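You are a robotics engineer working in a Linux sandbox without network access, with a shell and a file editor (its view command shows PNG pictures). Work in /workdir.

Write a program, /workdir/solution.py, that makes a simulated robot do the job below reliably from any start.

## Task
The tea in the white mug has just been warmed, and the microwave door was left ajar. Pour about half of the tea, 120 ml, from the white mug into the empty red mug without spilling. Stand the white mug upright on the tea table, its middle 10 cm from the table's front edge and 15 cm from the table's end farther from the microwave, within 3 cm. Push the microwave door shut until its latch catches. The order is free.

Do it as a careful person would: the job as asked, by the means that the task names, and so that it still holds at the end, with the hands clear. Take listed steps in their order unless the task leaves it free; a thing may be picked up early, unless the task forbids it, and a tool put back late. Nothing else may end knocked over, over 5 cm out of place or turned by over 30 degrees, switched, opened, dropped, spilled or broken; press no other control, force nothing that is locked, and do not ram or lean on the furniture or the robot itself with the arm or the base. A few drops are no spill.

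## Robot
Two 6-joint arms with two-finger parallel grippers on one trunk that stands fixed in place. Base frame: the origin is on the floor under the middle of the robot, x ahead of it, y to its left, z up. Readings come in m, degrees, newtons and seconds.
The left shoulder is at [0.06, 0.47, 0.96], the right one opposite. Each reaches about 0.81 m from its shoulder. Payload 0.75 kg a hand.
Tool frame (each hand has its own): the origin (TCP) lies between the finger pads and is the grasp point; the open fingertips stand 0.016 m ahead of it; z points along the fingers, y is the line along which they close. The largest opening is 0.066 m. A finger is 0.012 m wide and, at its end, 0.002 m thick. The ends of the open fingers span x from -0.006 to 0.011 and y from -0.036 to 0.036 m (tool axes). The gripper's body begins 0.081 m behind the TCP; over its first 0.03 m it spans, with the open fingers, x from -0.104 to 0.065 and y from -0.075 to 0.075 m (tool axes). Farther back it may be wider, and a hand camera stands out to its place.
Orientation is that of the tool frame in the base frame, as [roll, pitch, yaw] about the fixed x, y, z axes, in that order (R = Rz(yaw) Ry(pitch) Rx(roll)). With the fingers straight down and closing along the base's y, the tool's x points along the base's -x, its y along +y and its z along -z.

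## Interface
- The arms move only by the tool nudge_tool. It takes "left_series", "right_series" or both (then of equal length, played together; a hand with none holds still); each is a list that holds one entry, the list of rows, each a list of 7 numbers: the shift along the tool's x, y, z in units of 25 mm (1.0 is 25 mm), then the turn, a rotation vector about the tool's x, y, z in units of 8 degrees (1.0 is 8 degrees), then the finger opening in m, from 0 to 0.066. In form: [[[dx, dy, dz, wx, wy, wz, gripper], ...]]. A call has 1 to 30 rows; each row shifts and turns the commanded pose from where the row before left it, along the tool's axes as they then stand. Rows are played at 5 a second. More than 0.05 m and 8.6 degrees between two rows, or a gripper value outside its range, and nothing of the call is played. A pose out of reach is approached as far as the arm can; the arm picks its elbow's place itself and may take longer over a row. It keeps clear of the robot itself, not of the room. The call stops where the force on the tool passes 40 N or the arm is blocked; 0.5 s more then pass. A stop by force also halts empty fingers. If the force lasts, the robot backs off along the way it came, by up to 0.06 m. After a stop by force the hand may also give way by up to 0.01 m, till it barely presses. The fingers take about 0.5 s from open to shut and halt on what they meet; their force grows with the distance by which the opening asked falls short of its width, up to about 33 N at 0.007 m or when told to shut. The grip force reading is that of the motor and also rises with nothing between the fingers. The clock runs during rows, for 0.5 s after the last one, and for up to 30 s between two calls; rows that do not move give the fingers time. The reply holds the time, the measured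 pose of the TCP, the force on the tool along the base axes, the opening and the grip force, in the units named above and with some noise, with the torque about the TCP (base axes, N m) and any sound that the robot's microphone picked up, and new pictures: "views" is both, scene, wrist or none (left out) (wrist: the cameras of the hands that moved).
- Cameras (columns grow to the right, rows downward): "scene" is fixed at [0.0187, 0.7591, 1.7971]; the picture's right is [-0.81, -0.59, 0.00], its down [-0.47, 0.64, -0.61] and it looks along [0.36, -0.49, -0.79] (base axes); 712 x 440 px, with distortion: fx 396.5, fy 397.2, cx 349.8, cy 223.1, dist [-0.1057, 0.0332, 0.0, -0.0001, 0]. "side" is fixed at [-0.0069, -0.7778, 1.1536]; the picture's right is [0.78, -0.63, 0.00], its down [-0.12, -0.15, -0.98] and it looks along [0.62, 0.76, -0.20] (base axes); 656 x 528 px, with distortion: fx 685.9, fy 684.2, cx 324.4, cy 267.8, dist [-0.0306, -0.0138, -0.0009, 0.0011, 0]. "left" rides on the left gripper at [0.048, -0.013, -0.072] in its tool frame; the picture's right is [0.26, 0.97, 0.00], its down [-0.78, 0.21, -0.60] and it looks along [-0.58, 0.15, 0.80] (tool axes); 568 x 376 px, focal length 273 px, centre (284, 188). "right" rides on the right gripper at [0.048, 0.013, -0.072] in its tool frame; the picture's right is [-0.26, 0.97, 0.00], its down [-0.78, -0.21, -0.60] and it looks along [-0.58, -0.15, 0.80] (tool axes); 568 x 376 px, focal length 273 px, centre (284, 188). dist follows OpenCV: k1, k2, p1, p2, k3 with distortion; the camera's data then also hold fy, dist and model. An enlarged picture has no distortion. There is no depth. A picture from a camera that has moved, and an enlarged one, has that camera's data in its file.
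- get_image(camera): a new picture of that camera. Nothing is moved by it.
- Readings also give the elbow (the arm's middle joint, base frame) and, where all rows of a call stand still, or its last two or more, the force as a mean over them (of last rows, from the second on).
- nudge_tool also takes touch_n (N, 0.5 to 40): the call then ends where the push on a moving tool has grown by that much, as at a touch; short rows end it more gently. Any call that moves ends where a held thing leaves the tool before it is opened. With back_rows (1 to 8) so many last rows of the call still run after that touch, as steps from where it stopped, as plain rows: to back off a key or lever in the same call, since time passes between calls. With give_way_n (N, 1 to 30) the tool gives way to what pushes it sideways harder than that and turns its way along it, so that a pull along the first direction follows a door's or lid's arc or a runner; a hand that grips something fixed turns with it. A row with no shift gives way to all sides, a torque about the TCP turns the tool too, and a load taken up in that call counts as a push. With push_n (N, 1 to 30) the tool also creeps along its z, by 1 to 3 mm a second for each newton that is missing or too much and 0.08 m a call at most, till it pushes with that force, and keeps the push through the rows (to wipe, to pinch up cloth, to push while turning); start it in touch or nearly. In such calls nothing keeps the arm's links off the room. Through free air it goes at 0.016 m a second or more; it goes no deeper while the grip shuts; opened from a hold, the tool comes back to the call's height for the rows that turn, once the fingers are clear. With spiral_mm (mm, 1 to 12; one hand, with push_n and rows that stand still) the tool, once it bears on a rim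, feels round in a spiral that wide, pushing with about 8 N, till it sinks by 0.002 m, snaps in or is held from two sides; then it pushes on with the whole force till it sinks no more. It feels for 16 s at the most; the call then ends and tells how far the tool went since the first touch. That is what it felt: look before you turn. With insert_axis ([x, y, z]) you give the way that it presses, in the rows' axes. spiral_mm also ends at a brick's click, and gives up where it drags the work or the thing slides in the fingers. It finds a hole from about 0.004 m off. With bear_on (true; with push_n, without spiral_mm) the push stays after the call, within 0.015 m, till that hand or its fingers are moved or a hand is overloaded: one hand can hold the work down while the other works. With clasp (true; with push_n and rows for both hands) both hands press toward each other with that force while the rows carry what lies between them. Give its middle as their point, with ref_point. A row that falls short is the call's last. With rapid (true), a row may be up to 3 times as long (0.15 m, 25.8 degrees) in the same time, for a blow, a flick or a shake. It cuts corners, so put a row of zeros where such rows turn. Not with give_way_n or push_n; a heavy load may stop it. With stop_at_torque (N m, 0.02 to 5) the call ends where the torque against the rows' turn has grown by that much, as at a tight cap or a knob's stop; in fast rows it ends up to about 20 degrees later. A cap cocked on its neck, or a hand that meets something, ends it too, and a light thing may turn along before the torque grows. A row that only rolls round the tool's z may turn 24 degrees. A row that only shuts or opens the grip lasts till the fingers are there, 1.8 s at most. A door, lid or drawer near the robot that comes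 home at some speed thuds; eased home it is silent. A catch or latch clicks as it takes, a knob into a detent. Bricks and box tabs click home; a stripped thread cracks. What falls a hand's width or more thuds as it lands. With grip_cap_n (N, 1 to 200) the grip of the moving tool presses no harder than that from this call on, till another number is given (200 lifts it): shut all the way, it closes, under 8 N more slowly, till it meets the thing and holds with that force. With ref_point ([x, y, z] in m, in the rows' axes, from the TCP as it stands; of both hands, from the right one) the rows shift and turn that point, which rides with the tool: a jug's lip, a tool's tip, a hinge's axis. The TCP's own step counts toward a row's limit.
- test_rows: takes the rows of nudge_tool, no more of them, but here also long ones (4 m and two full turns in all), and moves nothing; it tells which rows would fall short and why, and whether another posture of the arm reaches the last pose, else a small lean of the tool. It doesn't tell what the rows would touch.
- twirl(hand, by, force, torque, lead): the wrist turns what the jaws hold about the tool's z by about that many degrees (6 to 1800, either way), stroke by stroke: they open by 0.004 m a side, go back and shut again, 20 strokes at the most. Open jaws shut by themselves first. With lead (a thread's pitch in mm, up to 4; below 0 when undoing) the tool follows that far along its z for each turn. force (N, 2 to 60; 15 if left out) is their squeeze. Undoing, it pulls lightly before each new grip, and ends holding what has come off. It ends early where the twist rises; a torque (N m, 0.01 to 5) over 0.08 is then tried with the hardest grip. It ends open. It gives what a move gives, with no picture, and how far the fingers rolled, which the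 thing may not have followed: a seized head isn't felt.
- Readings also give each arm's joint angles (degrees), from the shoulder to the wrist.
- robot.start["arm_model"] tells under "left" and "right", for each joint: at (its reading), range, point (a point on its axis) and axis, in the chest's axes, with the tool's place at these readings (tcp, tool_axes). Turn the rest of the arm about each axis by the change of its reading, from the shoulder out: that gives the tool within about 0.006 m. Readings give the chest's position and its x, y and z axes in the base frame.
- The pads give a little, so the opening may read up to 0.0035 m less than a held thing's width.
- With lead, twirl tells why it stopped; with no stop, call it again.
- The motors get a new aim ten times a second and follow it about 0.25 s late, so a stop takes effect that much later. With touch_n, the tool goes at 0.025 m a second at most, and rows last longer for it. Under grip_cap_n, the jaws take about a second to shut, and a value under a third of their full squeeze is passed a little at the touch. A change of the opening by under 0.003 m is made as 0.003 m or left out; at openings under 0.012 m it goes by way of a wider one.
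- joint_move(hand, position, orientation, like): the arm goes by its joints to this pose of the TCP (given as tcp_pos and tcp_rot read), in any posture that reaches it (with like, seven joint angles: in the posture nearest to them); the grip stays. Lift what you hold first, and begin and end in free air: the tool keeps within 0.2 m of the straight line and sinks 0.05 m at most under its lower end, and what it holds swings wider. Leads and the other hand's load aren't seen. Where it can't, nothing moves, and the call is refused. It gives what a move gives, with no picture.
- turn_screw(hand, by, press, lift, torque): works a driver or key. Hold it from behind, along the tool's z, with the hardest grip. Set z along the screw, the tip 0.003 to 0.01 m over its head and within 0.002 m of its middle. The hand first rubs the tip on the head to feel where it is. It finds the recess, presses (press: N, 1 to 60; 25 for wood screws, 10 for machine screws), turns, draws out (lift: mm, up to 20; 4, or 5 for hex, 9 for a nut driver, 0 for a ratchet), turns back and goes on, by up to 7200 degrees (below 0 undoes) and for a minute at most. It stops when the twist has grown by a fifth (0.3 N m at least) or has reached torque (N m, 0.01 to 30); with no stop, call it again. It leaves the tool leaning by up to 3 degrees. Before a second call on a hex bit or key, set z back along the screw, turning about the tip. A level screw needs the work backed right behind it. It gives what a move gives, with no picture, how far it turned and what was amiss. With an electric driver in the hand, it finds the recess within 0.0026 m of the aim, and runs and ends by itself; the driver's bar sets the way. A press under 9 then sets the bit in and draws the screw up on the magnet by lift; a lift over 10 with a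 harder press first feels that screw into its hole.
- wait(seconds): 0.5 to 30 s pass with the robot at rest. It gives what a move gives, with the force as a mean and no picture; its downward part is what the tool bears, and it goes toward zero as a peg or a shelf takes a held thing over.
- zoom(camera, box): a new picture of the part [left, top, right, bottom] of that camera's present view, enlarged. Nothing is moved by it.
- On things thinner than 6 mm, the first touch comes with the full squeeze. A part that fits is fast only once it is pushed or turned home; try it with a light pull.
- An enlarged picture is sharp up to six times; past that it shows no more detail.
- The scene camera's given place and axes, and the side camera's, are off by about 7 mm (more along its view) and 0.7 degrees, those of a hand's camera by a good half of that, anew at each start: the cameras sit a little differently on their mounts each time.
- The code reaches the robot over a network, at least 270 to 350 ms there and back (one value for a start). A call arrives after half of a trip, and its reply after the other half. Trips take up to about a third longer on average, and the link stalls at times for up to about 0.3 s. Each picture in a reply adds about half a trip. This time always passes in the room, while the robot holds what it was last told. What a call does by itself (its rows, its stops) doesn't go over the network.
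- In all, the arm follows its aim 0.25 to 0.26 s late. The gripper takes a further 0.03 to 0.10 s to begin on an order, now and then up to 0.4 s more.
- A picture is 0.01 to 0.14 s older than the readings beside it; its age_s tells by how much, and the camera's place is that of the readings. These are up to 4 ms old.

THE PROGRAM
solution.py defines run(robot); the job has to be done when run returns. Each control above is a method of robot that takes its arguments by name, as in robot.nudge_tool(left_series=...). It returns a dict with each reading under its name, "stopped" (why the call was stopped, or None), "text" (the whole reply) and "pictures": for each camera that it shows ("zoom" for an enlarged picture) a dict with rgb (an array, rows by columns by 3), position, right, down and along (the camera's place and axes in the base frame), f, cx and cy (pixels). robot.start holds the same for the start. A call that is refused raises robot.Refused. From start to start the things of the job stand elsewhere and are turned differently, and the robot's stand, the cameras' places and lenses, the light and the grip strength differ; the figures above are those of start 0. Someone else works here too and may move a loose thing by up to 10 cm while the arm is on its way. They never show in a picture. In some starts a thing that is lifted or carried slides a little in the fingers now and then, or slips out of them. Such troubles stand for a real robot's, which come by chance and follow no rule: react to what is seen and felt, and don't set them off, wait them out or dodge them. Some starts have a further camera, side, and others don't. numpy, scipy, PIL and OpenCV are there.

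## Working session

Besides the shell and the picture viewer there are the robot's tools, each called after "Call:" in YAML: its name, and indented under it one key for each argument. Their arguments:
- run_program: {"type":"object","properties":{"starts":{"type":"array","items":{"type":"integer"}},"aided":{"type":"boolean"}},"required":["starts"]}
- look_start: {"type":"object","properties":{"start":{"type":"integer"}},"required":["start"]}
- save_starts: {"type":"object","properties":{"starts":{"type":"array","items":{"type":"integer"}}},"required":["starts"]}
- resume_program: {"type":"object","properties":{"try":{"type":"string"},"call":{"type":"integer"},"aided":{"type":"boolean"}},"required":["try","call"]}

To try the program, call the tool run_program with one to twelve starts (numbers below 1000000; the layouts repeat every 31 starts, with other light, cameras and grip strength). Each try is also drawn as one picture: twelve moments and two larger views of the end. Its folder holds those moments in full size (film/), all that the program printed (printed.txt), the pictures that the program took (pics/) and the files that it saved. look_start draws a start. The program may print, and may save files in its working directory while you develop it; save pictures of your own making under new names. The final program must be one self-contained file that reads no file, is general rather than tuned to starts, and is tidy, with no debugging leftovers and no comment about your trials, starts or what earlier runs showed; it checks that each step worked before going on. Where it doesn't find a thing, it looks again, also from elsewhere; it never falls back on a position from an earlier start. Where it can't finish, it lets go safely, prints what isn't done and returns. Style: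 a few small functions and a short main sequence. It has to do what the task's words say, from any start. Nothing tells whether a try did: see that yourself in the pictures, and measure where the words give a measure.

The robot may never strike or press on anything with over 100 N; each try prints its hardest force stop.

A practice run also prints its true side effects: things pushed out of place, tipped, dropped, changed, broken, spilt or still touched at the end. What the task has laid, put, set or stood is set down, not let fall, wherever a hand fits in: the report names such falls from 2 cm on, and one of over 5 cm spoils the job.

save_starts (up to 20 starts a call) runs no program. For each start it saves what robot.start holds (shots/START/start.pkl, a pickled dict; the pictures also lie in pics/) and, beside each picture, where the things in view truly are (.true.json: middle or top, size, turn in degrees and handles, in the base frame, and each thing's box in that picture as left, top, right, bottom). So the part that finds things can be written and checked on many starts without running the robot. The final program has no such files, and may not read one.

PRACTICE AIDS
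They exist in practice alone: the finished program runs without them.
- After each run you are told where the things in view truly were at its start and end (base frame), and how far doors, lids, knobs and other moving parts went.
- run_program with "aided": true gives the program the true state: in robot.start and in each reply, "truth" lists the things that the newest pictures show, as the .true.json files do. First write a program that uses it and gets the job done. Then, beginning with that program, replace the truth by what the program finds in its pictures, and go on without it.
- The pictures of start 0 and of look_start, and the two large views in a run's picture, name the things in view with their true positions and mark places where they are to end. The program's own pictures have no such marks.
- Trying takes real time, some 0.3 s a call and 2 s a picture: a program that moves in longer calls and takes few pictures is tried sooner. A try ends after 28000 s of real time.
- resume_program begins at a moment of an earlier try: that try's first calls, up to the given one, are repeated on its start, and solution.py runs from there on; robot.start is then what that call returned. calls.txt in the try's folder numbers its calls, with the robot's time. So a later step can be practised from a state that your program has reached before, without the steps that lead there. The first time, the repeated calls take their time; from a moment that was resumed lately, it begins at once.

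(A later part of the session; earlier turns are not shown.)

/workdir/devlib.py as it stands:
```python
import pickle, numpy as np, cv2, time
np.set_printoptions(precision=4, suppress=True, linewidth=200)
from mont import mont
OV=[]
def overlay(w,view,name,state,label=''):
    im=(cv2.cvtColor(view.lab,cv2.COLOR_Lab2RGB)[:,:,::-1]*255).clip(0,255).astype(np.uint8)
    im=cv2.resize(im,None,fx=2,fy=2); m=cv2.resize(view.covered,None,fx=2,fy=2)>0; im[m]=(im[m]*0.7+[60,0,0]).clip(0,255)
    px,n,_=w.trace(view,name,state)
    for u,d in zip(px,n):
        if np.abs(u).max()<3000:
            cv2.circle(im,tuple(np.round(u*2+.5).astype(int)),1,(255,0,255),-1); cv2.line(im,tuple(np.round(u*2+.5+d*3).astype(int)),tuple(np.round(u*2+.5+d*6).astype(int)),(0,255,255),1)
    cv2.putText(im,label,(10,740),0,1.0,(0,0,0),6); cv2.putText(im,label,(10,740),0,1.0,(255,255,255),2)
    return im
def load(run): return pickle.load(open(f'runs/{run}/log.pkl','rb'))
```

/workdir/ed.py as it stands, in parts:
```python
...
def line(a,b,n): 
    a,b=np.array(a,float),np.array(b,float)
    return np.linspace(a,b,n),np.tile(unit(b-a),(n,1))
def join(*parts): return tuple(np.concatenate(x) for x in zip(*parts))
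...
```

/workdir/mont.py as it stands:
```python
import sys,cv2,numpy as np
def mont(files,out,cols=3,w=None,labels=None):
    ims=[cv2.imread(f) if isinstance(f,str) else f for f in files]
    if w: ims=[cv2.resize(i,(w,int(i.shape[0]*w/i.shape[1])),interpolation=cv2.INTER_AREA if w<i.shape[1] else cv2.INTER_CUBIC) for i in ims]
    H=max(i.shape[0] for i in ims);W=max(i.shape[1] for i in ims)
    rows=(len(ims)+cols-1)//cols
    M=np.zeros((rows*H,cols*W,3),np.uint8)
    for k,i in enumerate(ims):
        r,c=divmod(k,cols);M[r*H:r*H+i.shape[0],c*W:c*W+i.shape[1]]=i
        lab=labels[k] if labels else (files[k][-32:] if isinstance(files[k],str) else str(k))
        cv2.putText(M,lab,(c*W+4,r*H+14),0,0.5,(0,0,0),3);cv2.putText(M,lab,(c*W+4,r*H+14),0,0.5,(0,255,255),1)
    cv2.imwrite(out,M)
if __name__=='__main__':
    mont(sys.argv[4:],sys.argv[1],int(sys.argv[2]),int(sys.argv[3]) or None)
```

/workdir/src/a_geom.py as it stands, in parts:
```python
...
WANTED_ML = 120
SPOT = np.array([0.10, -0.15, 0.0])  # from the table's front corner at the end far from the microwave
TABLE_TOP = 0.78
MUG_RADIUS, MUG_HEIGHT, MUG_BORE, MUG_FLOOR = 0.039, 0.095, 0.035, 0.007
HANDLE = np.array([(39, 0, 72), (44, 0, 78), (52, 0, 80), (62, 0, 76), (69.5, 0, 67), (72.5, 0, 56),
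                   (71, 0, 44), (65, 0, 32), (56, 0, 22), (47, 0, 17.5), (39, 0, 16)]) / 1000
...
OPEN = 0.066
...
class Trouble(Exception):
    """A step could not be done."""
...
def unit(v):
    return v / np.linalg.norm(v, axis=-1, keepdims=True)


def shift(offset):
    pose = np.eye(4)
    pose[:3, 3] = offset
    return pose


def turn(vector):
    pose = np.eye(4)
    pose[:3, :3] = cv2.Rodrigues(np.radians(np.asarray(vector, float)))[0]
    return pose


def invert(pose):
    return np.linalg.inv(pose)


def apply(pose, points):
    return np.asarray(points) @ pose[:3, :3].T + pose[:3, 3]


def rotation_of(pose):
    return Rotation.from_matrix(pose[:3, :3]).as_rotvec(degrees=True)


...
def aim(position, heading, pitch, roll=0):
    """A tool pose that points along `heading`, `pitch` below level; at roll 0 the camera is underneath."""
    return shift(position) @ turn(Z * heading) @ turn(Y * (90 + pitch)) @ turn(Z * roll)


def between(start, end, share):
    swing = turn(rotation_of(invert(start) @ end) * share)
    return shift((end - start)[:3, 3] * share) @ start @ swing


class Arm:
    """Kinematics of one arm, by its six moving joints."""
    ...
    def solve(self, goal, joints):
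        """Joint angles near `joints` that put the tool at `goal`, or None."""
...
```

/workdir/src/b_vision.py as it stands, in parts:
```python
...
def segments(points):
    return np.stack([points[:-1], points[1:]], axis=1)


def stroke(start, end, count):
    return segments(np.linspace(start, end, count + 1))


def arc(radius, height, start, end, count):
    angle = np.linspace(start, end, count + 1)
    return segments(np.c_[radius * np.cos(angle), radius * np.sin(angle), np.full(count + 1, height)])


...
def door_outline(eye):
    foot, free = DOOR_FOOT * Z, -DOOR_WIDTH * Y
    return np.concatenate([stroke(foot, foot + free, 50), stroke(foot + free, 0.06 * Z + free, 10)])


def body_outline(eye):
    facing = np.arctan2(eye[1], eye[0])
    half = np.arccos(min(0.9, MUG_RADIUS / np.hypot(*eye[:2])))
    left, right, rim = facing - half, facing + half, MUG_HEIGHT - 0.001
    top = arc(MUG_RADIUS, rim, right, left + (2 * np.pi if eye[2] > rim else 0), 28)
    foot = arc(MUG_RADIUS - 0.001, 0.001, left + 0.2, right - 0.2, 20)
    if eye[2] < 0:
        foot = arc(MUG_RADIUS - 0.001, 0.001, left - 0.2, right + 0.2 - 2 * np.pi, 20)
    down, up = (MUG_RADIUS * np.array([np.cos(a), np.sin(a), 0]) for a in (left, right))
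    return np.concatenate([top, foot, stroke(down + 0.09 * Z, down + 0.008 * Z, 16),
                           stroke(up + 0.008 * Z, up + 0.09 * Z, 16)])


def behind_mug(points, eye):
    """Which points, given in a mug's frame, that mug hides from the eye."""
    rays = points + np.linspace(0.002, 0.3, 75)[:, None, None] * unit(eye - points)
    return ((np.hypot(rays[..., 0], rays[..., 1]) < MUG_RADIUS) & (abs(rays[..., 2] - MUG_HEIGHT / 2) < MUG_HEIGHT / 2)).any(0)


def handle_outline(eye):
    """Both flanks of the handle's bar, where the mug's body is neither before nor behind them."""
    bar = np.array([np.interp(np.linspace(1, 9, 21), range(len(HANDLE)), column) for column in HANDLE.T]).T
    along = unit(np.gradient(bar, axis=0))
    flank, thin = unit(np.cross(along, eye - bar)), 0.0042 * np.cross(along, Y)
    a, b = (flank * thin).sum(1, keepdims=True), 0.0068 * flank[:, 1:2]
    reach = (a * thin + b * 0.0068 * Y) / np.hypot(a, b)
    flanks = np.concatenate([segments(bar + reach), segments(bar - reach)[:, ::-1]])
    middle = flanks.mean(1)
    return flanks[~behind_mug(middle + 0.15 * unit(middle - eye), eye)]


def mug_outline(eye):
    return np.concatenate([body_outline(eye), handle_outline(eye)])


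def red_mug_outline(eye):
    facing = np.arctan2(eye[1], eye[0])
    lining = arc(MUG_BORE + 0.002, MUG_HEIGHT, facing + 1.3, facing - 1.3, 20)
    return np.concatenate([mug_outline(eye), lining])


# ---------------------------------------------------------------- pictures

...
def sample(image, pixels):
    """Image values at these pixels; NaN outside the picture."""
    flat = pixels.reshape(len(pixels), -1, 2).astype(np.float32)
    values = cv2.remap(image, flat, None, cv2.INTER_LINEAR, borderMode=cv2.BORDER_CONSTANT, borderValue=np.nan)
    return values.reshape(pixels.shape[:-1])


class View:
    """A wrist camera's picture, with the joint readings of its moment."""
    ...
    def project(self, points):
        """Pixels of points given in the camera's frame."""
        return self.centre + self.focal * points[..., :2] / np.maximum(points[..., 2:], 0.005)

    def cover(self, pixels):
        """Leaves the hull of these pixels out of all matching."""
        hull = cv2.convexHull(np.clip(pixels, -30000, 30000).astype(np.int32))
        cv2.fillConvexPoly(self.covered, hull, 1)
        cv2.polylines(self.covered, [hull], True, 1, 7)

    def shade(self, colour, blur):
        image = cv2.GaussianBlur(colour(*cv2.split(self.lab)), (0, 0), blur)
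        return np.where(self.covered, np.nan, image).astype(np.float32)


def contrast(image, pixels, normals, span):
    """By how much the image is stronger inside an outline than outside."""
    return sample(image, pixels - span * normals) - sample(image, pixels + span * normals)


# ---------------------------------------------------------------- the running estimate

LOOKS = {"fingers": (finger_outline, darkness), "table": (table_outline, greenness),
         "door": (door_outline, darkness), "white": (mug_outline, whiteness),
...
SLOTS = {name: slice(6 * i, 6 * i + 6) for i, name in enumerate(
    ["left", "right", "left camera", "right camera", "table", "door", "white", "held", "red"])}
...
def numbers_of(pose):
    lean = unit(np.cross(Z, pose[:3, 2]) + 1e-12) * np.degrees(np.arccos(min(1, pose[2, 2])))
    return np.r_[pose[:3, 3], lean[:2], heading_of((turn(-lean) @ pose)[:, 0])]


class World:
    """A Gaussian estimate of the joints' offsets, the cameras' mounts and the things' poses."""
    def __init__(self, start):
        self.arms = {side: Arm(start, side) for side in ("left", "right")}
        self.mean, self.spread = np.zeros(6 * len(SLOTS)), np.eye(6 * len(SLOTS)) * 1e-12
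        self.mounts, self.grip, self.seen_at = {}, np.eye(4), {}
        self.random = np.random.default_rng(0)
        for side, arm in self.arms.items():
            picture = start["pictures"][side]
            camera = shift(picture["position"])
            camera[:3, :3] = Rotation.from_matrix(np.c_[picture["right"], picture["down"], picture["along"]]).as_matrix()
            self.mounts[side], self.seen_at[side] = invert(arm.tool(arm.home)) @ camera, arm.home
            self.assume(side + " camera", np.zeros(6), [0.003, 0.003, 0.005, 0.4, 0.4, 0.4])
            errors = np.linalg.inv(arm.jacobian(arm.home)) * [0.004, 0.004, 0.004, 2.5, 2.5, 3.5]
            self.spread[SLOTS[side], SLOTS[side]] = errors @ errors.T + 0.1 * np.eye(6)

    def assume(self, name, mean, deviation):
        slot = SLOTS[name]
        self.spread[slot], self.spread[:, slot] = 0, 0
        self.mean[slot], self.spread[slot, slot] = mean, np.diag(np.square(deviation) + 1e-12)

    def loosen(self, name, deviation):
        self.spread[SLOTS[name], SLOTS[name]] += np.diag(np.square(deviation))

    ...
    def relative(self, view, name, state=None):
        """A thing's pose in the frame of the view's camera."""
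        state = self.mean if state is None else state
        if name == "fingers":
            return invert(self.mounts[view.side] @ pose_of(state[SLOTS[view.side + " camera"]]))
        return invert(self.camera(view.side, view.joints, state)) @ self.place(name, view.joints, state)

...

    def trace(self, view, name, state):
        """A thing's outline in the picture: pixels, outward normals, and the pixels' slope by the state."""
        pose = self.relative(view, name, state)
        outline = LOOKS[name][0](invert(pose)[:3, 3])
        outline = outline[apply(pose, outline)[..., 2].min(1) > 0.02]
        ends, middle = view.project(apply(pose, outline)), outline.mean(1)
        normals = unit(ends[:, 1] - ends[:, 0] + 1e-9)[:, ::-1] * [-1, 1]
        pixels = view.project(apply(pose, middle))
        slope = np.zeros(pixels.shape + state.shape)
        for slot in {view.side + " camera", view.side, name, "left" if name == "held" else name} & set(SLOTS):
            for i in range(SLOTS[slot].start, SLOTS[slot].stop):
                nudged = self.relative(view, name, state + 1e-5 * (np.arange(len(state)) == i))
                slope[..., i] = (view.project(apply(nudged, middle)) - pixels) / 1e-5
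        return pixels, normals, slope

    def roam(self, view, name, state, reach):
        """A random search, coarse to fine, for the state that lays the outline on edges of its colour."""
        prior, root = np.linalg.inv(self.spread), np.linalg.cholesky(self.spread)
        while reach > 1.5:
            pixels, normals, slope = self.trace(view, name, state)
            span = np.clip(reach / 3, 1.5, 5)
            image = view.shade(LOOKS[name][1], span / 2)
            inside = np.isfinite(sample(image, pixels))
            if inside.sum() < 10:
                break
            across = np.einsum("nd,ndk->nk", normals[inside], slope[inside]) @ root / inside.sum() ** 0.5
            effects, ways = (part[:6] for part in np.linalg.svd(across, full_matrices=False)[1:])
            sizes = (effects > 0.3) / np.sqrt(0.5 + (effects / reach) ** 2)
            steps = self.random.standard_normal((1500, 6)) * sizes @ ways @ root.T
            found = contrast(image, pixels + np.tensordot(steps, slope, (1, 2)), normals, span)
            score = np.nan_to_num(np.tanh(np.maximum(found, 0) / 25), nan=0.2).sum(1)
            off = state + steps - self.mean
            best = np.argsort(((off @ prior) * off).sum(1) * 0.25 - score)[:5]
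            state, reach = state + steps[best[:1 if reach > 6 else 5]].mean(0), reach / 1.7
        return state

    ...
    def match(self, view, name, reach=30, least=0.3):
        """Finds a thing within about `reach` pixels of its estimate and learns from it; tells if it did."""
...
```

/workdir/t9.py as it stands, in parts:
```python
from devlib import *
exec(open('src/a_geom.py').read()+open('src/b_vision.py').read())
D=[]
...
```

```bash
cd /workdir; python - <<'EOF'
s=open('src/a_geom.py').read()
s=s.replace("MUG_RADIUS, MUG_HEIGHT, MUG_BORE, MUG_FLOOR = 0.039, 0.095, 0.035, 0.007","MUG_RADIUS, MUG_FOOT, MUG_HEIGHT, MUG_BORE, MUG_FLOOR = 0.0392, 0.0379, 0.0938, 0.0348, 0.006")
a=s.index("HANDLE = "); b=s.index("DOOR_WIDTH")
s=s[:a]+'''HANDLE = np.array([(44, 0, 77.7), (52.5, 0, 79.1), (60.1, 0, 75.7), (67.9, 0, 67.1), (70.8, 0, 56.1),
                   (69.4, 0, 45.5), (62.9, 0, 33.5), (54.7, 0, 22.9), (46.7, 0, 17.7)]) / 1000
HANDLE_HALF_THICK, HANDLE_HALF_WIDE = 0.0048, 0.0071
'''+s[b:]
open('src/a_geom.py','w').write(s)
s=open('src/b_vision.py').read()
a=s.index("def body_outline"); b=s.index("# ---------------------------------------------------------------- pictures")
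s=s[:a]+'''def body_outline(eye):
    facing = np.arctan2(eye[1], eye[0])
    half = np.arccos(min(0.9, MUG_RADIUS / np.hypot(*eye[:2])))
    left, right = facing - half, facing + half
    top = arc(MUG_RADIUS, MUG_HEIGHT, right, left + 2 * np.pi * (eye[2] > MUG_HEIGHT), 28)
    foot = arc(MUG_FOOT, 0.002, left, right - 2 * np.pi * (eye[2] < 0), 22)
    return np.concatenate([top, foot[1:-1], stroke(top[-1, 1], foot[0, 0], 18)[1:-1],
                           stroke(foot[-1, 1], top[0, 0], 18)[1:-1]])


def crosses_body(points, eye):
    """Which points, given in a mug's frame, lie on a line of sight through that mug's body."""
    rays = points + np.linspace(-0.12, 0.12, 81)[:, None, None] * unit(eye - points)
    within = (np.hypot(rays[..., 0], rays[..., 1]) < MUG_RADIUS) & (rays[..., 2] > 0) & (rays[..., 2] < MUG_HEIGHT)
    return within.any(0)


def handle_outline(eye):
    """Both flanks of the handle's bar, where they stand clear of the mug's body."""
    bar = np.array([np.interp(np.linspace(0, 8, 21), range(9), column) for column in HANDLE.T]).T
    along = unit(np.gradient(bar, axis=0))
    flank, thick, wide = unit(np.cross(along, eye - bar)), HANDLE_HALF_THICK * np.cross(along, Y), HANDLE_HALF_WIDE * Y
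    a, b = (flank * thick).sum(1, keepdims=True), (flank * wide).sum(1, keepdims=True)
    reach = (a * thick + b * wide) / np.hypot(a, b)
    flanks = np.concatenate([segments(bar + reach), segments(bar - reach)[:, ::-1]])
    return flanks[~crosses_body(flanks.mean(1), eye)]


def mug_outline(eye):
    return np.concatenate([body_outline(eye), handle_outline(eye)])


def red_mug_outline(eye):
    facing = np.arctan2(eye[1], eye[0])
    lining = arc(MUG_RADIUS - 0.0015, MUG_HEIGHT - 0.001, facing + 1.3, facing - 1.3, 20)
    return np.concatenate([mug_outline(eye), lining])


'''+s[b:]
s=s.replace('''    def cover(self, pixels):''','''    def lay(self, outline, pose):
        """Of an outline at this pose before the camera: the points ahead, their pixels and outward normals."""
        outline = outline(invert(pose)[:3, 3])
        outline = outline[apply(pose, outline)[..., 2].min(1) > 0.02]
        ends, points = self.project(apply(pose, outline)), outline.mean(1)
        return points, self.project(apply(pose, points)), unit(ends[:, 1] - ends[:, 0] + 1e-9)[:, ::-1] * [-1, 1]

    def cover(self, pixels):''')
s=s.replace('''    flat = pixels.reshape(len(pixels), -1, 2).astype(np.float32)
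''','''    if not pixels.size:
        return np.zeros(pixels.shape[:-1])
    flat = pixels.reshape(len(pixels), -1, 2).astype(np.float32)
''')
s=s.replace('''

# ---------------------------------------------------------------- the running estimate''','''

def support(image, pixels, normals, span):
    """How well an outline lies on edges; points out of sight count for nothing."""
    return np.nansum(np.tanh(np.maximum(contrast(image, pixels, normals, span), 0) / 25) - 0.25, axis=-1)


# ---------------------------------------------------------------- the running estimate''')
a=s.index("    def trace("); b=s.index("        slope = np.zeros(pixels.shape")
s=s[:a]+'''    def trace(self, view, name, state):
        """A thing's outline in the picture: pixels, outward normals, and the pixels' slope by the state."""
        middle, pixels, normals = view.lay(self.outlines[name], self.relative(view, name, state))
'''+s[b:]
s=s.replace('''            found = contrast(image, pixels + np.tensordot(steps, slope, (1, 2)), normals, span)
            score = np.nan_to_num(np.tanh(np.maximum(found, 0) / 25), nan=0.2).sum(1)
''','''            score = support(image, pixels + np.tensordot(steps, slope, (1, 2)), normals, span)
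''')
a=s.index("LOOKS = "); b=s.index("SLOTS = ")
s=s[:a]+'''COLOURS = {"fingers": darkness, "table": greenness, "door": darkness, "white": whiteness, "held": whiteness,
           "red": redness}
'''+s[b:]
s=s.replace("LOOKS[name][1]","COLOURS[name]")
s=s.replace('''        self.random = np''','''        self.outlines = {"fingers": finger_outline, "table": table_outline, "door": door_outline, "held": mug_outline}
        self.random = np''')
s+='''    def find_mug(self, view, name):
        """Searches the table's front half for a mug, and then round the mug for its handle."""
        camera, colour = invert(self.camera(view.side, view.joints)), COLOURS[name]

        def likeliest(outline, poses, span):
            image = view.shade(colour, span / 2)
            return numbers_of(max(poses, key=lambda pose: support(image, *view.lay(outline, camera @ pose)[1:], span)))

        table = self.place("table")
        spots = [table @ shift([x, y, 0]) for x in np.arange(0.03, 0.3, 0.01) for y in np.arange(-0.87, 0, 0.01)]
        self.assume(name, likeliest(body_outline, spots, 4), [0.01, 0.01, 0, 0, 0, 0])
        self.outlines[name] = body_outline
        if not self.match(view, name, 8, 0.6):
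            return False
        turned = [self.place(name) @ turn(Z * angle) for angle in range(0, 360, 4)]
        self.assume(name, likeliest(handle_outline, turned, 2), [0.005, 0.005, 0, 0, 0, 8])
        self.outlines[name] = red_mug_outline if name == "red" else mug_outline
        return self.match(view, name, 0, 0.6)

    def tea_in(self, view, name):
        """The millilitres in an upright mug, from where its far wall meets the tea; None if that is not seen."""
        pose = self.relative(view, name)
        eye = invert(pose)[:3, 3]
        far = np.arctan2(-eye[1], -eye[0])
        heights = np.arange(MUG_FLOOR - 0.01, MUG_HEIGHT - 0.005, 0.00025)
        wall = np.array([arc(MUG_BORE, height, far - 0.7, far + 0.7, 24).mean(1) for height in heights])
        exits = wall + (eye - wall) * ((MUG_HEIGHT - wall[..., 2:]) / (eye[2] - wall[..., 2:]))
        tone = sample(view.shade(whiteness, 0.8), view.project(apply(pose, wall)))
        tone[np.hypot(exits[..., 0], exits[..., 1]) > MUG_BORE - 0.001] = np.nan
        rise = tone[8:] - tone[:-8]
        seen = np.isfinite(rise).sum(1) >= 8
        if not seen.any():
            return None
        steps = np.nanmedian(rise[seen], axis=1)
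        level = heights[4:-4][seen][steps.argmax()]
        note("level", name, view, level, steps.max(), heights, tone)  # DEV
        return 1e6 * np.pi * MUG_BORE ** 2 * (level - MUG_FLOOR) if steps.max() > 10 else None

'''
open('src/b_vision.py','w').write(s)
EOF
cat > src/c_motion.py <<'EOF'

# ---------------------------------------------------------------- moving and looking

# A joint's command leads its reading by this much while the joint moves down or up its scale.
LEAD_DOWN = np.array([-0.25, -1.9, -0.6, -0.25, -0.25, -0.25])
LEAD_UP = np.array([0.25, -0.3, -0.1, 0.25, 0.25, 0.25])
REST = {"left": [0.30, 0.42, 1.10], "right": [0.33, -0.27, 1.10]}


class Rig:
    """The robot, steered by the hands' estimated true poses."""

    def __init__(self, robot):
        self.robot, self.world = robot, World(robot.start)
        self.gap = {side: OPEN for side in REST}
        self.lead = {side: (LEAD_DOWN + LEAD_UP) / 2 for side in REST}
        self.heard, self.holding = "", False
        self.read(robot.start)

    def read(self, reply):
        self.reply, self.heard = reply, self.heard + reply.get("text", "")
        self.joints = {side: np.array(reply[side + "_joint angles"])[Arm.MOVING] for side in REST}

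    def tool(self, side):
        return self.world.tool(side, self.joints)

    def place(self, name):
        return self.world.place(name, self.joints)

    def posture(self, side, goal, joints):
        """Joint readings near `joints` at which the hand is truly at `goal`, or None."""
        offsets = self.world.mean[SLOTS[side]]
        found = self.world.arms[side].solve(goal, joints + offsets)
        return None if found is None else found - offsets

    def route(self, side, goals, pace=0.028, swing=6.0):
        """Joint readings along straight lines through the goals, or None if the arm cannot follow them."""
        pose, path = self.tool(side), [self.joints[side]]
        for goal in goals:
            length = max(np.linalg.norm((goal - pose)[:3, 3]) / pace, np.linalg.norm(rotation_of(invert(pose) @ goal)) / swing)
            for share in np.linspace(0, 1, int(length) + 2)[1:]:
                path.append(self.posture(side, between(pose, goal, share), path[-1]))
                if path[-1] is None or np.abs(path[-1] - path[-2]).max() > 25:
                    return None
            pose = goal
        return path

    def follow(self, side, path, **options):
        """Plays up to 30 steps of a path, taking up the joints' play where they turn back; tells if all ran."""
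        arm, lead, rows = self.world.arms[side], self.lead[side], []
        for here, there in zip(path, path[1:]):
            after = np.clip(lead + 4 * (there - here), LEAD_DOWN, LEAD_UP)
            step, lead = invert(arm.tool(here + lead)) @ arm.tool(there + after), after
            rows.append(np.r_[step[:3, 3] / 0.025, rotation_of(step) / 8, self.gap[side]].tolist())
        expected = self.joints[side] + path[-1] - path[0]
        self.read(self.robot.nudge_tool(**{side + "_series": [rows]}, **options))
        self.lead[side] = np.clip(lead + expected - self.joints[side], LEAD_DOWN, LEAD_UP)
        return not self.reply["stopped"]

    def move(self, side, *goals, pace=0.028, swing=6.0, **options):
        path = self.route(side, goals, pace, swing)
        if path is None:
            raise Trouble(f"the {side} arm cannot reach where it has to go")
        done = all(self.follow(side, path[i:i + 31], **options) for i in range(0, len(path) - 1, 30))
        note("move", side, goals[-1], self)  # DEV
        return done

    def go(self, side, *goals, within=0.01, **speed):
        """Moves through the goals and corrects until the hand is near enough to the last."""
        for _ in range(4):
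            if not self.move(side, *goals, **speed):
                raise Trouble(f"the {side} arm was stopped: {self.reply['stopped']}")
            goals = goals[-1:]
            if np.linalg.norm((self.tool(side) - goals[0])[:3, 3]) < within:
                return

    def fingers(self, side, gap):
        self.gap[side] = gap
        self.follow(side, [self.joints[side]] * 6)
        return self.reply[side + "_finger_gap"]

    def wait(self, seconds):
        self.read(self.robot.wait(seconds=seconds))

    def postures(self, side, goal, bend):
        """The postures that reach a goal with the wrist bent to the side of `bend`, the easiest first."""
        seeds = [np.array([-30 if side == "right" else 0, 20, 90, twist, 60 * bend, roll]) * [-1, 1, 1, 1, 1, 1]
                 for twist in (-120, 0, 120) for roll in (-120, 0, 120)]
        found = [self.posture(side, goal, seed) for seed in seeds]
        return sorted((q for q in found if q is not None and q[4] * bend > 0), key=lambda q: np.abs(q[3:]).max())

    def travel(self, side, goal, bend=1):
        """Brings an empty hand to a goal, turning it over at its resting place where need be; tells if it could."""
        if self.joints[side][4] * bend < 0 or self.route(side, [goal]) is None:
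            turned = shift(REST[side] - goal[:3, 3]) @ goal
            choices = self.postures(side, goal, bend)
            posture = self.posture(side, turned, choices[0]) if choices else None
            if posture is None:
                return False
            self.go(side, shift(REST[side] - self.tool(side)[:3, 3]) @ self.tool(side), within=0.03)
            pose = self.world.arms[side].tool(posture)
            angles = Rotation.from_matrix(pose[:3, :3]).as_euler("xyz", degrees=True)
            self.read(self.robot.joint_move(hand=side, position=pose[:3, 3].tolist(), orientation=angles.tolist(),
                                            like=np.insert(posture, 2, 0).tolist()))
            if self.route(side, [goal]) is None:
                return False
        self.go(side, goal, within=0.02)
        return True

    def watching(self, side, target, heading, elevation, distance, roll=0, row=110):
        """The tool pose whose camera sees `target` from that bearing, mid-picture in that row."""
        mount = self.world.mounts[side]
        ray = mount[:3, :3] @ unit(np.array([0, (row - 188) / 273, 1]))
        level = turn(unit(np.cross(ray, Z)) * np.degrees(np.arccos(ray[2])))
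        return aim(target, heading, elevation, roll) @ shift(-distance * Z) @ level @ shift(-mount[:3, 3])

    def look(self, side, point=None, radius=0.07):
        """A new view of a wrist camera, enlarged round a point if one is given and in the picture."""
        if point is not None:
            x, y, depth = apply(invert(self.world.camera(side, self.joints)), point)
            picture = self.robot.start["pictures"][side]
            size = np.array(picture["rgb"].shape[1::-1])
            half = size * min(0.5, picture["f"] * radius / max(depth, 0.01) / size[1])
            middle = np.clip(size / 2 + picture["f"] * np.array([x, y]) / max(depth, 0.01), half, size - half)
            box = np.r_[middle - half, middle + half].astype(int).tolist()
            return self.world.view(self.robot.zoom(camera=side, box=box)["pictures"]["zoom"], side, self.joints)
        return self.world.view(self.robot.get_image(camera=side)["pictures"][side], side, self.joints)

EOF
cat > src/d_task.py <<'EOF'

# ---------------------------------------------------------------- the job

GRASP = shift([0.063, 0.002, 0.035]) @ turn(Y * 32) @ aim([0, 0, 0], 90, 33)  # the tool in the mug's frame
SAG = 8
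LIP = np.array([-MUG_BORE, 0, MUG_HEIGHT])


def measure_table(rig):
    """Finds each camera's fingers, and the table's front edge and free end."""
    world = rig.world
    world.assume("table", [0.48, 0.45, TABLE_TOP, 0, 0, 0], [0.05, 0.08, 0, 0, 0, 2])
    for side in REST:
        world.match(View(rig.robot.start["pictures"][side], side, rig.joints), "fingers", 15)
    found = 0
    for position, heading in (([0.36, 0.40, 1.08], 0), ([0.46, 0.40, 1.06], -65), ([0.36, 0.50, 1.05], -20),
                              ([0.38, 0.30, 1.08], 10)):
        if rig.travel("left", aim(position, heading, 90)):
            view = rig.look("left")
            found += world.match(view, "table", 100, 0.2)
        if found >= 2 and world.spread[SLOTS["table"], SLOTS["table"]][1, 1] < 0.02 ** 2:
            return view
    raise Trouble("the table's corner was not found")


def look_at_door(rig):
    """The angle by which the door stands open, or None if it is not seen."""
    world = rig.world
    for along, heading in ((-0.62, 15), (-0.55, 30), (-0.7, 0)):
        if rig.travel("right", rig.watching("right", apply(world.place("table"), [0.12, along, 0]), heading, 58, 0.38, row=130)):
            view = rig.look("right")
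            world.match(view, "table", 60, 0.15)
            if world.match(view, "door", 60, 0.5):
                return (world.mean[SLOTS["table"]] - world.mean[SLOTS["door"]])[5]
    return None


def shut_door(rig):
    world = rig.world
    world.assume("door", numbers_of(world.place("table") @ shift([0.2, -0.38, 0]) @ turn(Z * -20)), [0.03, 0.04, 0, 0, 0, 8])
    angle = look_at_door(rig)
    if angle is None:
        raise Trouble("the microwave's door was not found")
    door = world.place("door")

    def pushing(opening, standoff=0.0):
        return door @ turn(Z * (angle - opening)) @ aim([-0.017 - standoff, -0.21, 0.205], 8, 12)

    rig.fingers("right", 0.0)
    rig.travel("right", shift(0.03 * Z) @ pushing(angle, 0.08))
    rig.go("right", pushing(angle, 0.03))
    rig.heard = ""
    rig.move("right", *(pushing(a) for a in np.linspace(angle, 4, 4)), pace=0.006)
    for k in range(10):
        rig.move("right", rig.tool("right") @ turn(Y * -12) @ shift(0.005 * Z) @ turn(Y * 12), pace=0.002)
        note("text", rig.reply["text"][:10], rig.reply["right_force"], rig.reply["stopped"], [t.get("now") for t in rig.robot.get_image(camera="scene").get("truth", []) if "door" in t["name"]])  # DEV
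        if "click" in rig.heard or rig.reply["stopped"]:
            note("text", rig.heard[-900:])  # DEV
            break
    rig.move("right", pushing(0, 0.15))
    rig.fingers("right", OPEN)
    world.loosen("door", [0, 0, 0, 0, 0, 3])
    world.mean[SLOTS["door"]][5] += angle
    note("text", "door after", look_at_door(rig))  # DEV


def locate_white(rig):
    world = rig.world
    for along in (-0.22, -0.38, -0.1, -0.5):
        if rig.travel("left", rig.watching("left", apply(world.place("table"), [0.1, along, 0.05]), -60, 55, 0.33, row=130)):
            view = rig.look("left")
            world.match(view, "table", 20, 0.15)
            if world.find_mug(view, "white"):
                break
    else:
        raise Trouble("the white mug was not found")
    middle = apply(world.place("white"), 0.06 * Z)
    rig.travel("left", rig.watching("left", middle, -60, 58, 0.28, row=100))
    view = rig.look("left", middle, 0.08)
    world.loosen("white", [0.005, 0.005, 0, 0, 0, 5])
    world.match(view, "white")
    return world.tea_in(view, "white")


def take_white(rig):
    world = rig.world
    rig.travel("left", shift(0.05 * Z) @ world.place("white") @ GRASP @ shift(-0.16 * Z), -1)
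    for standoff in (0.13, 0.065):
        rig.go("left", world.place("white") @ GRASP @ shift(-standoff * Z), within=0.005)
        world.loosen("white", [0.008, 0.008, 0.002, 0, 0, 4])
        if not world.match(rig.look("left"), "white"):
            raise Trouble("lost the mug")
    rig.fingers("left", 0.028)
    for standoff in (0.045, 0.028, 0.012, 0):
        rig.go("left", world.place("white") @ GRASP @ shift(-standoff * Z), within=0.002, pace=0.008)
    gap = rig.fingers("left", 0.0)
    note("text", "gap", gap, rig.reply["left_grip_force"])  # DEV
    mug = world.place("white")
    world.grip = invert(GRASP) @ shift(GRASP[:3, 3]) @ turn(-SAG * Y) @ shift(-GRASP[:3, 3])
    world.assume("held", np.zeros(6), [0.005, 0.005, 0.008, 3, 5, 5])
    rig.go("left", shift(0.03 * Z) @ mug @ invert(world.grip), pace=0.005, swing=2)
    rig.go("left", shift(0.125 * Z) @ mug @ invert(world.grip), pace=0.012)


def watch_red(rig):
    world = rig.world
    for along in (-0.42, -0.55, -0.3):
        if rig.travel("right", rig.watching("right", apply(world.place("table"), [0.09, along, 0.05]), 60, 52, 0.38, 160, 215)):
            view = rig.look("right")
            world.match(view, "table", 30, 0.15)
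            if world.find_mug(view, "red"):
                break
    else:
        raise Trouble("the red mug was not found")
    target = apply(world.place("red"), 0.11 * Z) - 0.03 * X
    for heading in (85, 75, 65, 55):
        pose = rig.watching("right", target, heading, 55, 0.36, 160, 230)
        if rig.route("right", [pose]) is not None:
            rig.go("right", pose, within=0.02)
            break
    note("text", "heading", heading)  # DEV
    view = rig.look("right")
    world.match(view, "table", 15, 0.15)
    world.match(view, "red", 15)
    view = rig.look("right", apply(world.place("red"), 0.06 * Z))
    world.match(view, "red", 15)
    world.tea_in(view, "red")


def left_in_mug(tilt):
    """The millilitres that a mug holds at this tilt."""
    x = np.linspace(-MUG_BORE, MUG_BORE, 201)
    depth = np.maximum(0, MUG_HEIGHT - MUG_FLOOR - (x + MUG_BORE) * np.tan(np.radians(tilt)))
    return 1e6 * (2 * np.sqrt(np.maximum(0, MUG_BORE ** 2 - x ** 2)) * depth).sum() * (x[1] - x[0])


def tilt_for(millilitres):
    tilts = np.arange(85, 0, -0.5)
    return np.interp(millilitres, [left_in_mug(tilt) for tilt in tilts], tilts)


def pouring(red, heading, tilt, back=0.012, gap=0.015):
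    """The white mug's pose with its lip over the red mug, as low as leaves that gap between the two."""
    mug = shift(apply(red, MUG_HEIGHT * Z)) @ turn(Z * heading) @ shift(-back * X) @ turn(Y * tilt) @ turn(Z * 180) @ shift(-LIP)
    obstacles = apply(red, np.r_[arc(MUG_RADIUS, MUG_HEIGHT, 0, 2 * np.pi, 36)[:, 0], HANDLE * 1.07])
    while True:
        x, y, z = apply(invert(mug), obstacles).T
        beside, beyond = np.hypot(x, y) - MUG_RADIUS, np.abs(z - MUG_HEIGHT / 2) - MUG_HEIGHT / 2
        if np.hypot(np.maximum(beside, 0), np.maximum(beyond, 0)).min() > gap:
            return mug
        mug = shift(0.001 * Z) @ mug


def carry(rig, *poses, **speed):
    hold = invert(rig.place("held")) @ rig.tool("left")
    rig.go("left", *(pose @ hold for pose in poses), **{"within": 0.005, "pace": 0.012, "swing": 3, **speed})


def check_held(rig):
    rig.world.loosen("held", [0.002, 0.002, 0.002, 1, 2, 1])
    view = rig.look("right", apply(rig.place("held"), 0.05 * Z) - 0.02 * Z, 0.11)
    return rig.world.match(view, "held", 40)


def pour(rig, tea):
    world, heading = rig.world, 10
    red = world.place("red")
    carry(rig, shift(0.01 * Z) @ pouring(red, heading, 0))
    check_held(rig)
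    first, last = tilt_for(tea), tilt_for(tea - WANTED_ML)
    note("text", "tea", tea, first, last)  # DEV
    carry(rig, *(pouring(red, heading, tilt) for tilt in np.linspace(0, first - 8, 6)))
    check_held(rig)
    for tilt in np.arange(first - 4, last + 1, 3):
        carry(rig, pouring(red, heading, tilt), swing=1)
        check_held(rig)
        rig.wait(1.5)
        view = rig.look("right", apply(red, 0.07 * Z))
        view.cover(view.lay(body_outline, world.relative(view, "held"))[1])
        note("text", "tilt", tilt, np.degrees(np.arccos(rig.place("held")[2, 2])), world.tea_in(view, "red"))  # DEV
    carry(rig, *(pouring(red, heading, t) for t in np.linspace(tilt, 0, 12)))
    check_held(rig)


def set_down(rig):
    world = rig.world
    spot = world.place("table") @ shift(SPOT) @ turn(Z * 180) @ shift(-0.0095 * X)
    carry(rig, shift(0.12 * Z) @ spot)
    note("text", "poured", world.tea_in(rig.look("right", apply(world.place("red"), 0.06 * Z)), "red"))  # DEV
    carry(rig, shift(0.025 * Z) @ spot)
    for _ in range(14):
        height = rig.place("held")[2, 3]
        hold = invert(rig.place("held")) @ rig.tool("left")
        rig.move("left", shift((height - TABLE_TOP - 0.005) * Z) @ spot @ hold, pace=0.002)
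        note("text", "down", height, rig.place("held")[2, 3], rig.reply["left_force"])  # DEV
        if height - rig.place("held")[2, 3] < 0.001 and height < TABLE_TOP + 0.01:
            break
    world.assume("white", numbers_of(spot), [0.01, 0.01, 0, 0, 0, 8])
    pose = rig.tool("left")
    rig.fingers("left", 0.028)
    rig.go("left", pose @ shift(-0.07 * Z), pace=0.008)
    rig.fingers("left", OPEN)
    rig.travel("left", rig.watching("left", apply(spot, 0.05 * Z), -80, 45, 0.33, row=150), -1)
    view = rig.look("left")
    world.match(view, "table", 15, 0.15)
    world.match(view, "white")
    note("text", "placed", apply(invert(world.place("table")) @ world.place("white"), 0.0095 * X))  # DEV


def run(robot):
    rig = Rig(robot)
    measure_table(rig)
    shut_door(rig)
    tea = locate_white(rig)
    watch_red(rig)
    take_white(rig)
    pour(rig, tea)
    set_down(rig)
EOF
cat > src/z_dev.py <<'EOF'


# ---------------- development wrapper
import pickle, time, traceback
np.set_printoptions(precision=4, suppress=True, linewidth=200)
LOG, NOTES, COUNT = [], [], [0]
class Logged:
    def __init__(s, robot): s.r, s.start, s.Refused = robot, robot.start, robot.Refused
    def __getattr__(s, name):
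        def call(**kw):
            out = getattr(s.r, name)(**kw); LOG.append((name, kw, out)); return out
        return call
def say(*a): NOTES.append(f"[{len(LOG)}] " + " ".join(f"{x:.4g}" if isinstance(x, float) else str(x) for x in a))
def note(kind, *a):
    if kind == "text": say(*a)
    elif kind == "move":
        side, goal, rig = a; t = rig.tool(side)
        say("  mv", side[0], "t", rig.reply["time"], goal[:3, 3].round(3), "err", ((t - goal)[:3, 3] * 1000).round(1), rotation_of(t @ invert(goal)).round(1), "q", rig.joints[side].round(), "F", rig.reply[side + "_force"], rig.reply[side + "_finger_gap"], rig.reply["stopped"] or "")
    elif kind == "match":
        name, view, in_view, on_edges, w, state = a
        lab = f"{COUNT[0]} {name} {in_view:.2f} {on_edges:.2f}"
        say("match", lab, numbers_of(w.place(name, view.joints, state)) if name in SLOTS else state[SLOTS[view.side + " camera"]], state[SLOTS["held"]] if name == "held" else "")
        im = (cv2.cvtColor(view.lab, cv2.COLOR_Lab2RGB)[:, :, ::-1] * 255).clip(0, 255).astype(np.uint8)
        im = cv2.resize(im, None, fx=2, fy=2); m = cv2.resize(view.covered, None, fx=2, fy=2) > 0; im[m] = (im[m] * 0.8 + [40, 0, 0]).clip(0, 255)
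        for u in view.lay(w.outlines[name], w.relative(view, name, state))[1]:
            if np.abs(u).max() < 3000: cv2.circle(im, tuple(np.round(u * 2 + .5).astype(int)), 2, (255, 0, 255), -1)
        cv2.putText(im, lab, (10, 740), 0, 1.2, (0, 0, 0), 7); cv2.putText(im, lab, (10, 740), 0, 1.2, (255, 255, 255), 2)
        cv2.imwrite(f"ov{COUNT[0]:03d}.jpg", im); COUNT[0] += 1
    elif kind == "level":
        name, view, level, step, heights, tone = a
        say("level", COUNT[0], name, level * 1000, "step", float(step))
        im = (cv2.cvtColor(view.lab, cv2.COLOR_Lab2RGB)[:, :, ::-1] * 255).clip(0, 255).astype(np.uint8); im = cv2.resize(im, None, fx=2, fy=2)
        t = cv2.resize((np.nan_to_num(tone[::-1], nan=-30) * 2 + 60).clip(0, 255).astype(np.uint8), (96, 752)); im[:, :96] = t[..., None]
        v = int(752 * (heights[-1] - level) / (heights[-1] - heights[0])); cv2.line(im, (80, v), (120, v), (255, 0, 255), 2)
        cv2.putText(im, f"{COUNT[0]} {name} {level*1000:.1f}", (110, 740), 0, 1.2, (255, 255, 255), 2)
        cv2.imwrite(f"ov{COUNT[0]:03d}.jpg", im); COUNT[0] += 1
_run = run
def run(robot):
    try: _run(Logged(robot))
    except Exception:
        say(traceback.format_exc()); print(traceback.format_exc()[-500:])
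    finally:
        open("notes.txt", "w").write("\n".join(NOTES) + "\n"); pickle.dump((robot.start, LOG), open("log.pkl", "wb"))
EOF
cat > mk.sh <<'EOF'
#!/bin/bash
cd /workdir; cat src/a_geom.py src/b_vision.py src/c_motion.py src/d_task.py $1 src/z_dev.py > solution.py; python -c "import ast;ast.parse(open('solution.py').read())"
EOF
chmod +x mk.sh; ./mk.sh
cat > t10.py <<'EOF'
from devlib import *
exec(open('solution.py').read())
class R: start=pickle.load(open('shots/0/start.pkl','rb'))
rig=Rig(R); w=rig.world
for front,end in ((.45,.5),(.5,.5),(.45,.4)):
  w.assume('table',[front,end,.78,0,0,0],np.zeros(6)); T=w.place('table'); print(front,end)
  def show(n,side,p,b): P=rig.postures(side,p,b); print('  ',n,p[:3,3].round(2),P[0].round() if P else None, 'rest',rig.posture(side,shift(REST[side]-p[:3,3])@p,P[0]) is not None if P else '')
  show('door','right',rig.watching('right',apply(T,[.12,-.62,0]),15,58,.38,row=130),1)
  for a in (20,0): show('push','right',T@shift([.194,-.372,0])@turn(-a*Z)@aim([-.017,-.21,.205],8,12),1)
  for al in (-.22,-.38,-.5): show('white','left',rig.watching('left',apply(T,[.1,al,.05]),-60,55,.33,row=130),1)
  for al in (-.42,-.55): show('red','right',rig.watching('right',apply(T,[.09,al,.05]),60,52,.38,160,215),1)
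  show('obs','right',rig.watching('right',apply(T,[.07,-.42,.11]),80,55,.36,160,230),1)
  show('final','left',rig.watching('left',apply(T,SPOT+.05*Z),-80,45,.33,row=150),-1)
EOF
python t10.py
```

```text
0.45 0.5
   door [ 0.43 -0.16  1.04] [39. 18. 71.  2. 81. 22.] rest True
   push [ 0.56 -0.06  0.98] [ 56.  46.  63. -85.  65. 106.] rest True
   push [ 0.63 -0.08  0.98] [  44.   42.   72. -102.   36.  113.] rest True
   white [0.49 0.39 1.04] [  5.  14.  76.  13.  88. -58.] rest True
   white [0.49 0.23 1.04] [ 24.  23.  63.  12.  89. -37.] rest True
   white [0.49 0.11 1.04] [ 36.  43.  29.  10. 100. -23.] rest True
   red [ 0.45 -0.07  1.07] [ 37.  11. 107. 120.  31.  33.] rest True
   red [ 0.45 -0.2   1.07] [ 17.   1. 121. 107.  48.  38.] rest True
   obs [ 0.49 -0.06  1.12] [27. 22. 79. 86. 55. 65.] rest True
   final [0.52 0.51 1.01] [ -12.   27.   63. -163.  -97.   86.] rest True
0.5 0.5
   door [ 0.48 -0.16  1.04] [35. 28. 56.  3. 87. 18.] rest True
   push [ 0.61 -0.06  0.98] [ 52.  54.  48. -83.  62.  97.] rest True
   push [ 0.68 -0.08  0.98] [ 40.  50.  56. -93.  32. 100.] rest True
   white [0.54 0.39 1.04] [  4.  25.  59.  13.  94. -57.] rest True
   white [0.54 0.23 1.04] [ 22.  36.  41.  12.  98. -38.] rest True
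   white [0.54 0.11 1.04] None rest 
   red [ 0.5  -0.07  1.07] [ 32.  18.  97. 111.  33.  41.] rest True
   red [ 0.5  -0.2   1.07] [ 15.   9. 110. 103.  49.  42.] rest True
   obs [ 0.54 -0.06  1.12] [25. 32. 63. 82. 59. 72.] rest True
   final [0.57 0.51 1.01] None rest 
0.45 0.4
   door [ 0.43 -0.26  1.04] [27.  7. 86.  4. 78. 10.] rest True
   push [ 0.56 -0.16  0.98] [ 49.  31.  90. -95.  59. 120.] rest True
   push [ 0.63 -0.18  0.98] [  35.   30.   92. -124.   32.  134.] rest True
   white [0.49 0.29 1.04] [ 17.  18.  70.  12.  87. -45.] rest True
   white [0.49 0.13 1.04] [ 34.  37.  39.  10.  96. -26.] rest True
   white [0.49 0.01 1.04] None rest 
   red [ 0.45 -0.17  1.07] [ 22.   3. 118. 110.  44.  37.] rest True
   red [ 0.45 -0.3   1.07] [ -1.  -2. 124.  95.  63.  41.] rest True
   obs [ 0.49 -0.16  1.12] [15. 15. 89. 86. 67. 60.] rest True
   final [0.52 0.41 1.01] [  -0.   25.   67. -162.  -92.   97.] rest True
```

Call:
run_program:
  starts: [0]
  aided: true

```text
start 0: the program ran to its end; ended at 177 s after 100 calls; force stops 1, the hardest at 59 N; side effects: spilled 53 ml or g; something was spilt; picture: runs/008_start0/film.png
truly, at the start (base frame, m): mug middle [0.539, 0.204, 0.827], turned -180.0 degrees; mug middle [0.503, 0.049, 0.827], turned -36.0 degrees; tea table top [0.56, 0.05, 0.78], turned 90.0 degrees; microwave door middle [0.602, -0.029, 0.916], turned to 20.0 degrees (shut 0.0, open 100.0); teaspoon middle [0.51, -0.125, 0.787], turned -90.0 degrees; microwave power dial middle [0.631, -0.253, 0.967], turned to 180.0 degrees (shut 0.0, open 180.0); microwave timer dial middle [0.631, -0.253, 0.874], turned to 0.0 degrees (shut 0.0, open 300.0)
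truly, at the end (base frame, m): mug middle [0.55, 0.348, 0.827], turned -174.0 degrees; mug middle [0.503, 0.049, 0.827], turned -36.0 degrees; tea table top [0.56, 0.05, 0.78], turned 90.0 degrees; microwave door middle [0.658, -0.034, 0.916], turned to -0.0 degrees (shut 0.0, open 100.0); microwave power dial middle [0.631, -0.253, 0.967], turned to 180.0 degrees (shut 0.0, open 180.0); kettle lid middle [0.81, 0.345, 0.995], turned to -0.0 degrees (shut 0.0, open 82.0); kettle switch middle [0.713, 0.293, 0.818], turned to 0.0 degrees (shut 0.0, open 14.0); teaspoon middle [0.51, -0.125, 0.787], turned -90.0 degrees; microwave timer dial middle [0.631, -0.253, 0.874], turned to 0.0 degrees (shut 0.0, open 300.0); mug middle [0.8, -0.032, 1.087], turned 90.0 degrees; kettle middle [0.81, 0.317, 0.894], turned -90.0 degrees; kettle base middle [0.81, 0.348, 0.791], turned -90.0 degrees; sponge middle [0.611, -0.324, 0.796]
truly, parts that move: microwave door turns from 0 (shut) to 100 (open) degrees: 20 at the start, -0 to 20 on the way, -0 at the end; microwave power dial turns from 0 (shut) to 180 (open) degrees: 180 at the start, 180 to 180 on the way, 180 at the end; microwave timer dial turns from 0 (shut) to 300 (open) degrees: 0 at the start, 0 to 0 on the way, 0 at the end; kettle lid turns from 0 (shut) to 82 (open) degrees: -0 at the start, -0 to -0 on the way, -0 at the end; kettle switch turns from 0 (shut) to 14 (open) degrees: 0 at the start, 0 to 0 on the way, 0 at the end; microwave turntable turns from 0 (shut) to 90 (open) degrees: 0 at the start, 0 to 0 on the way, 0 at the end
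```

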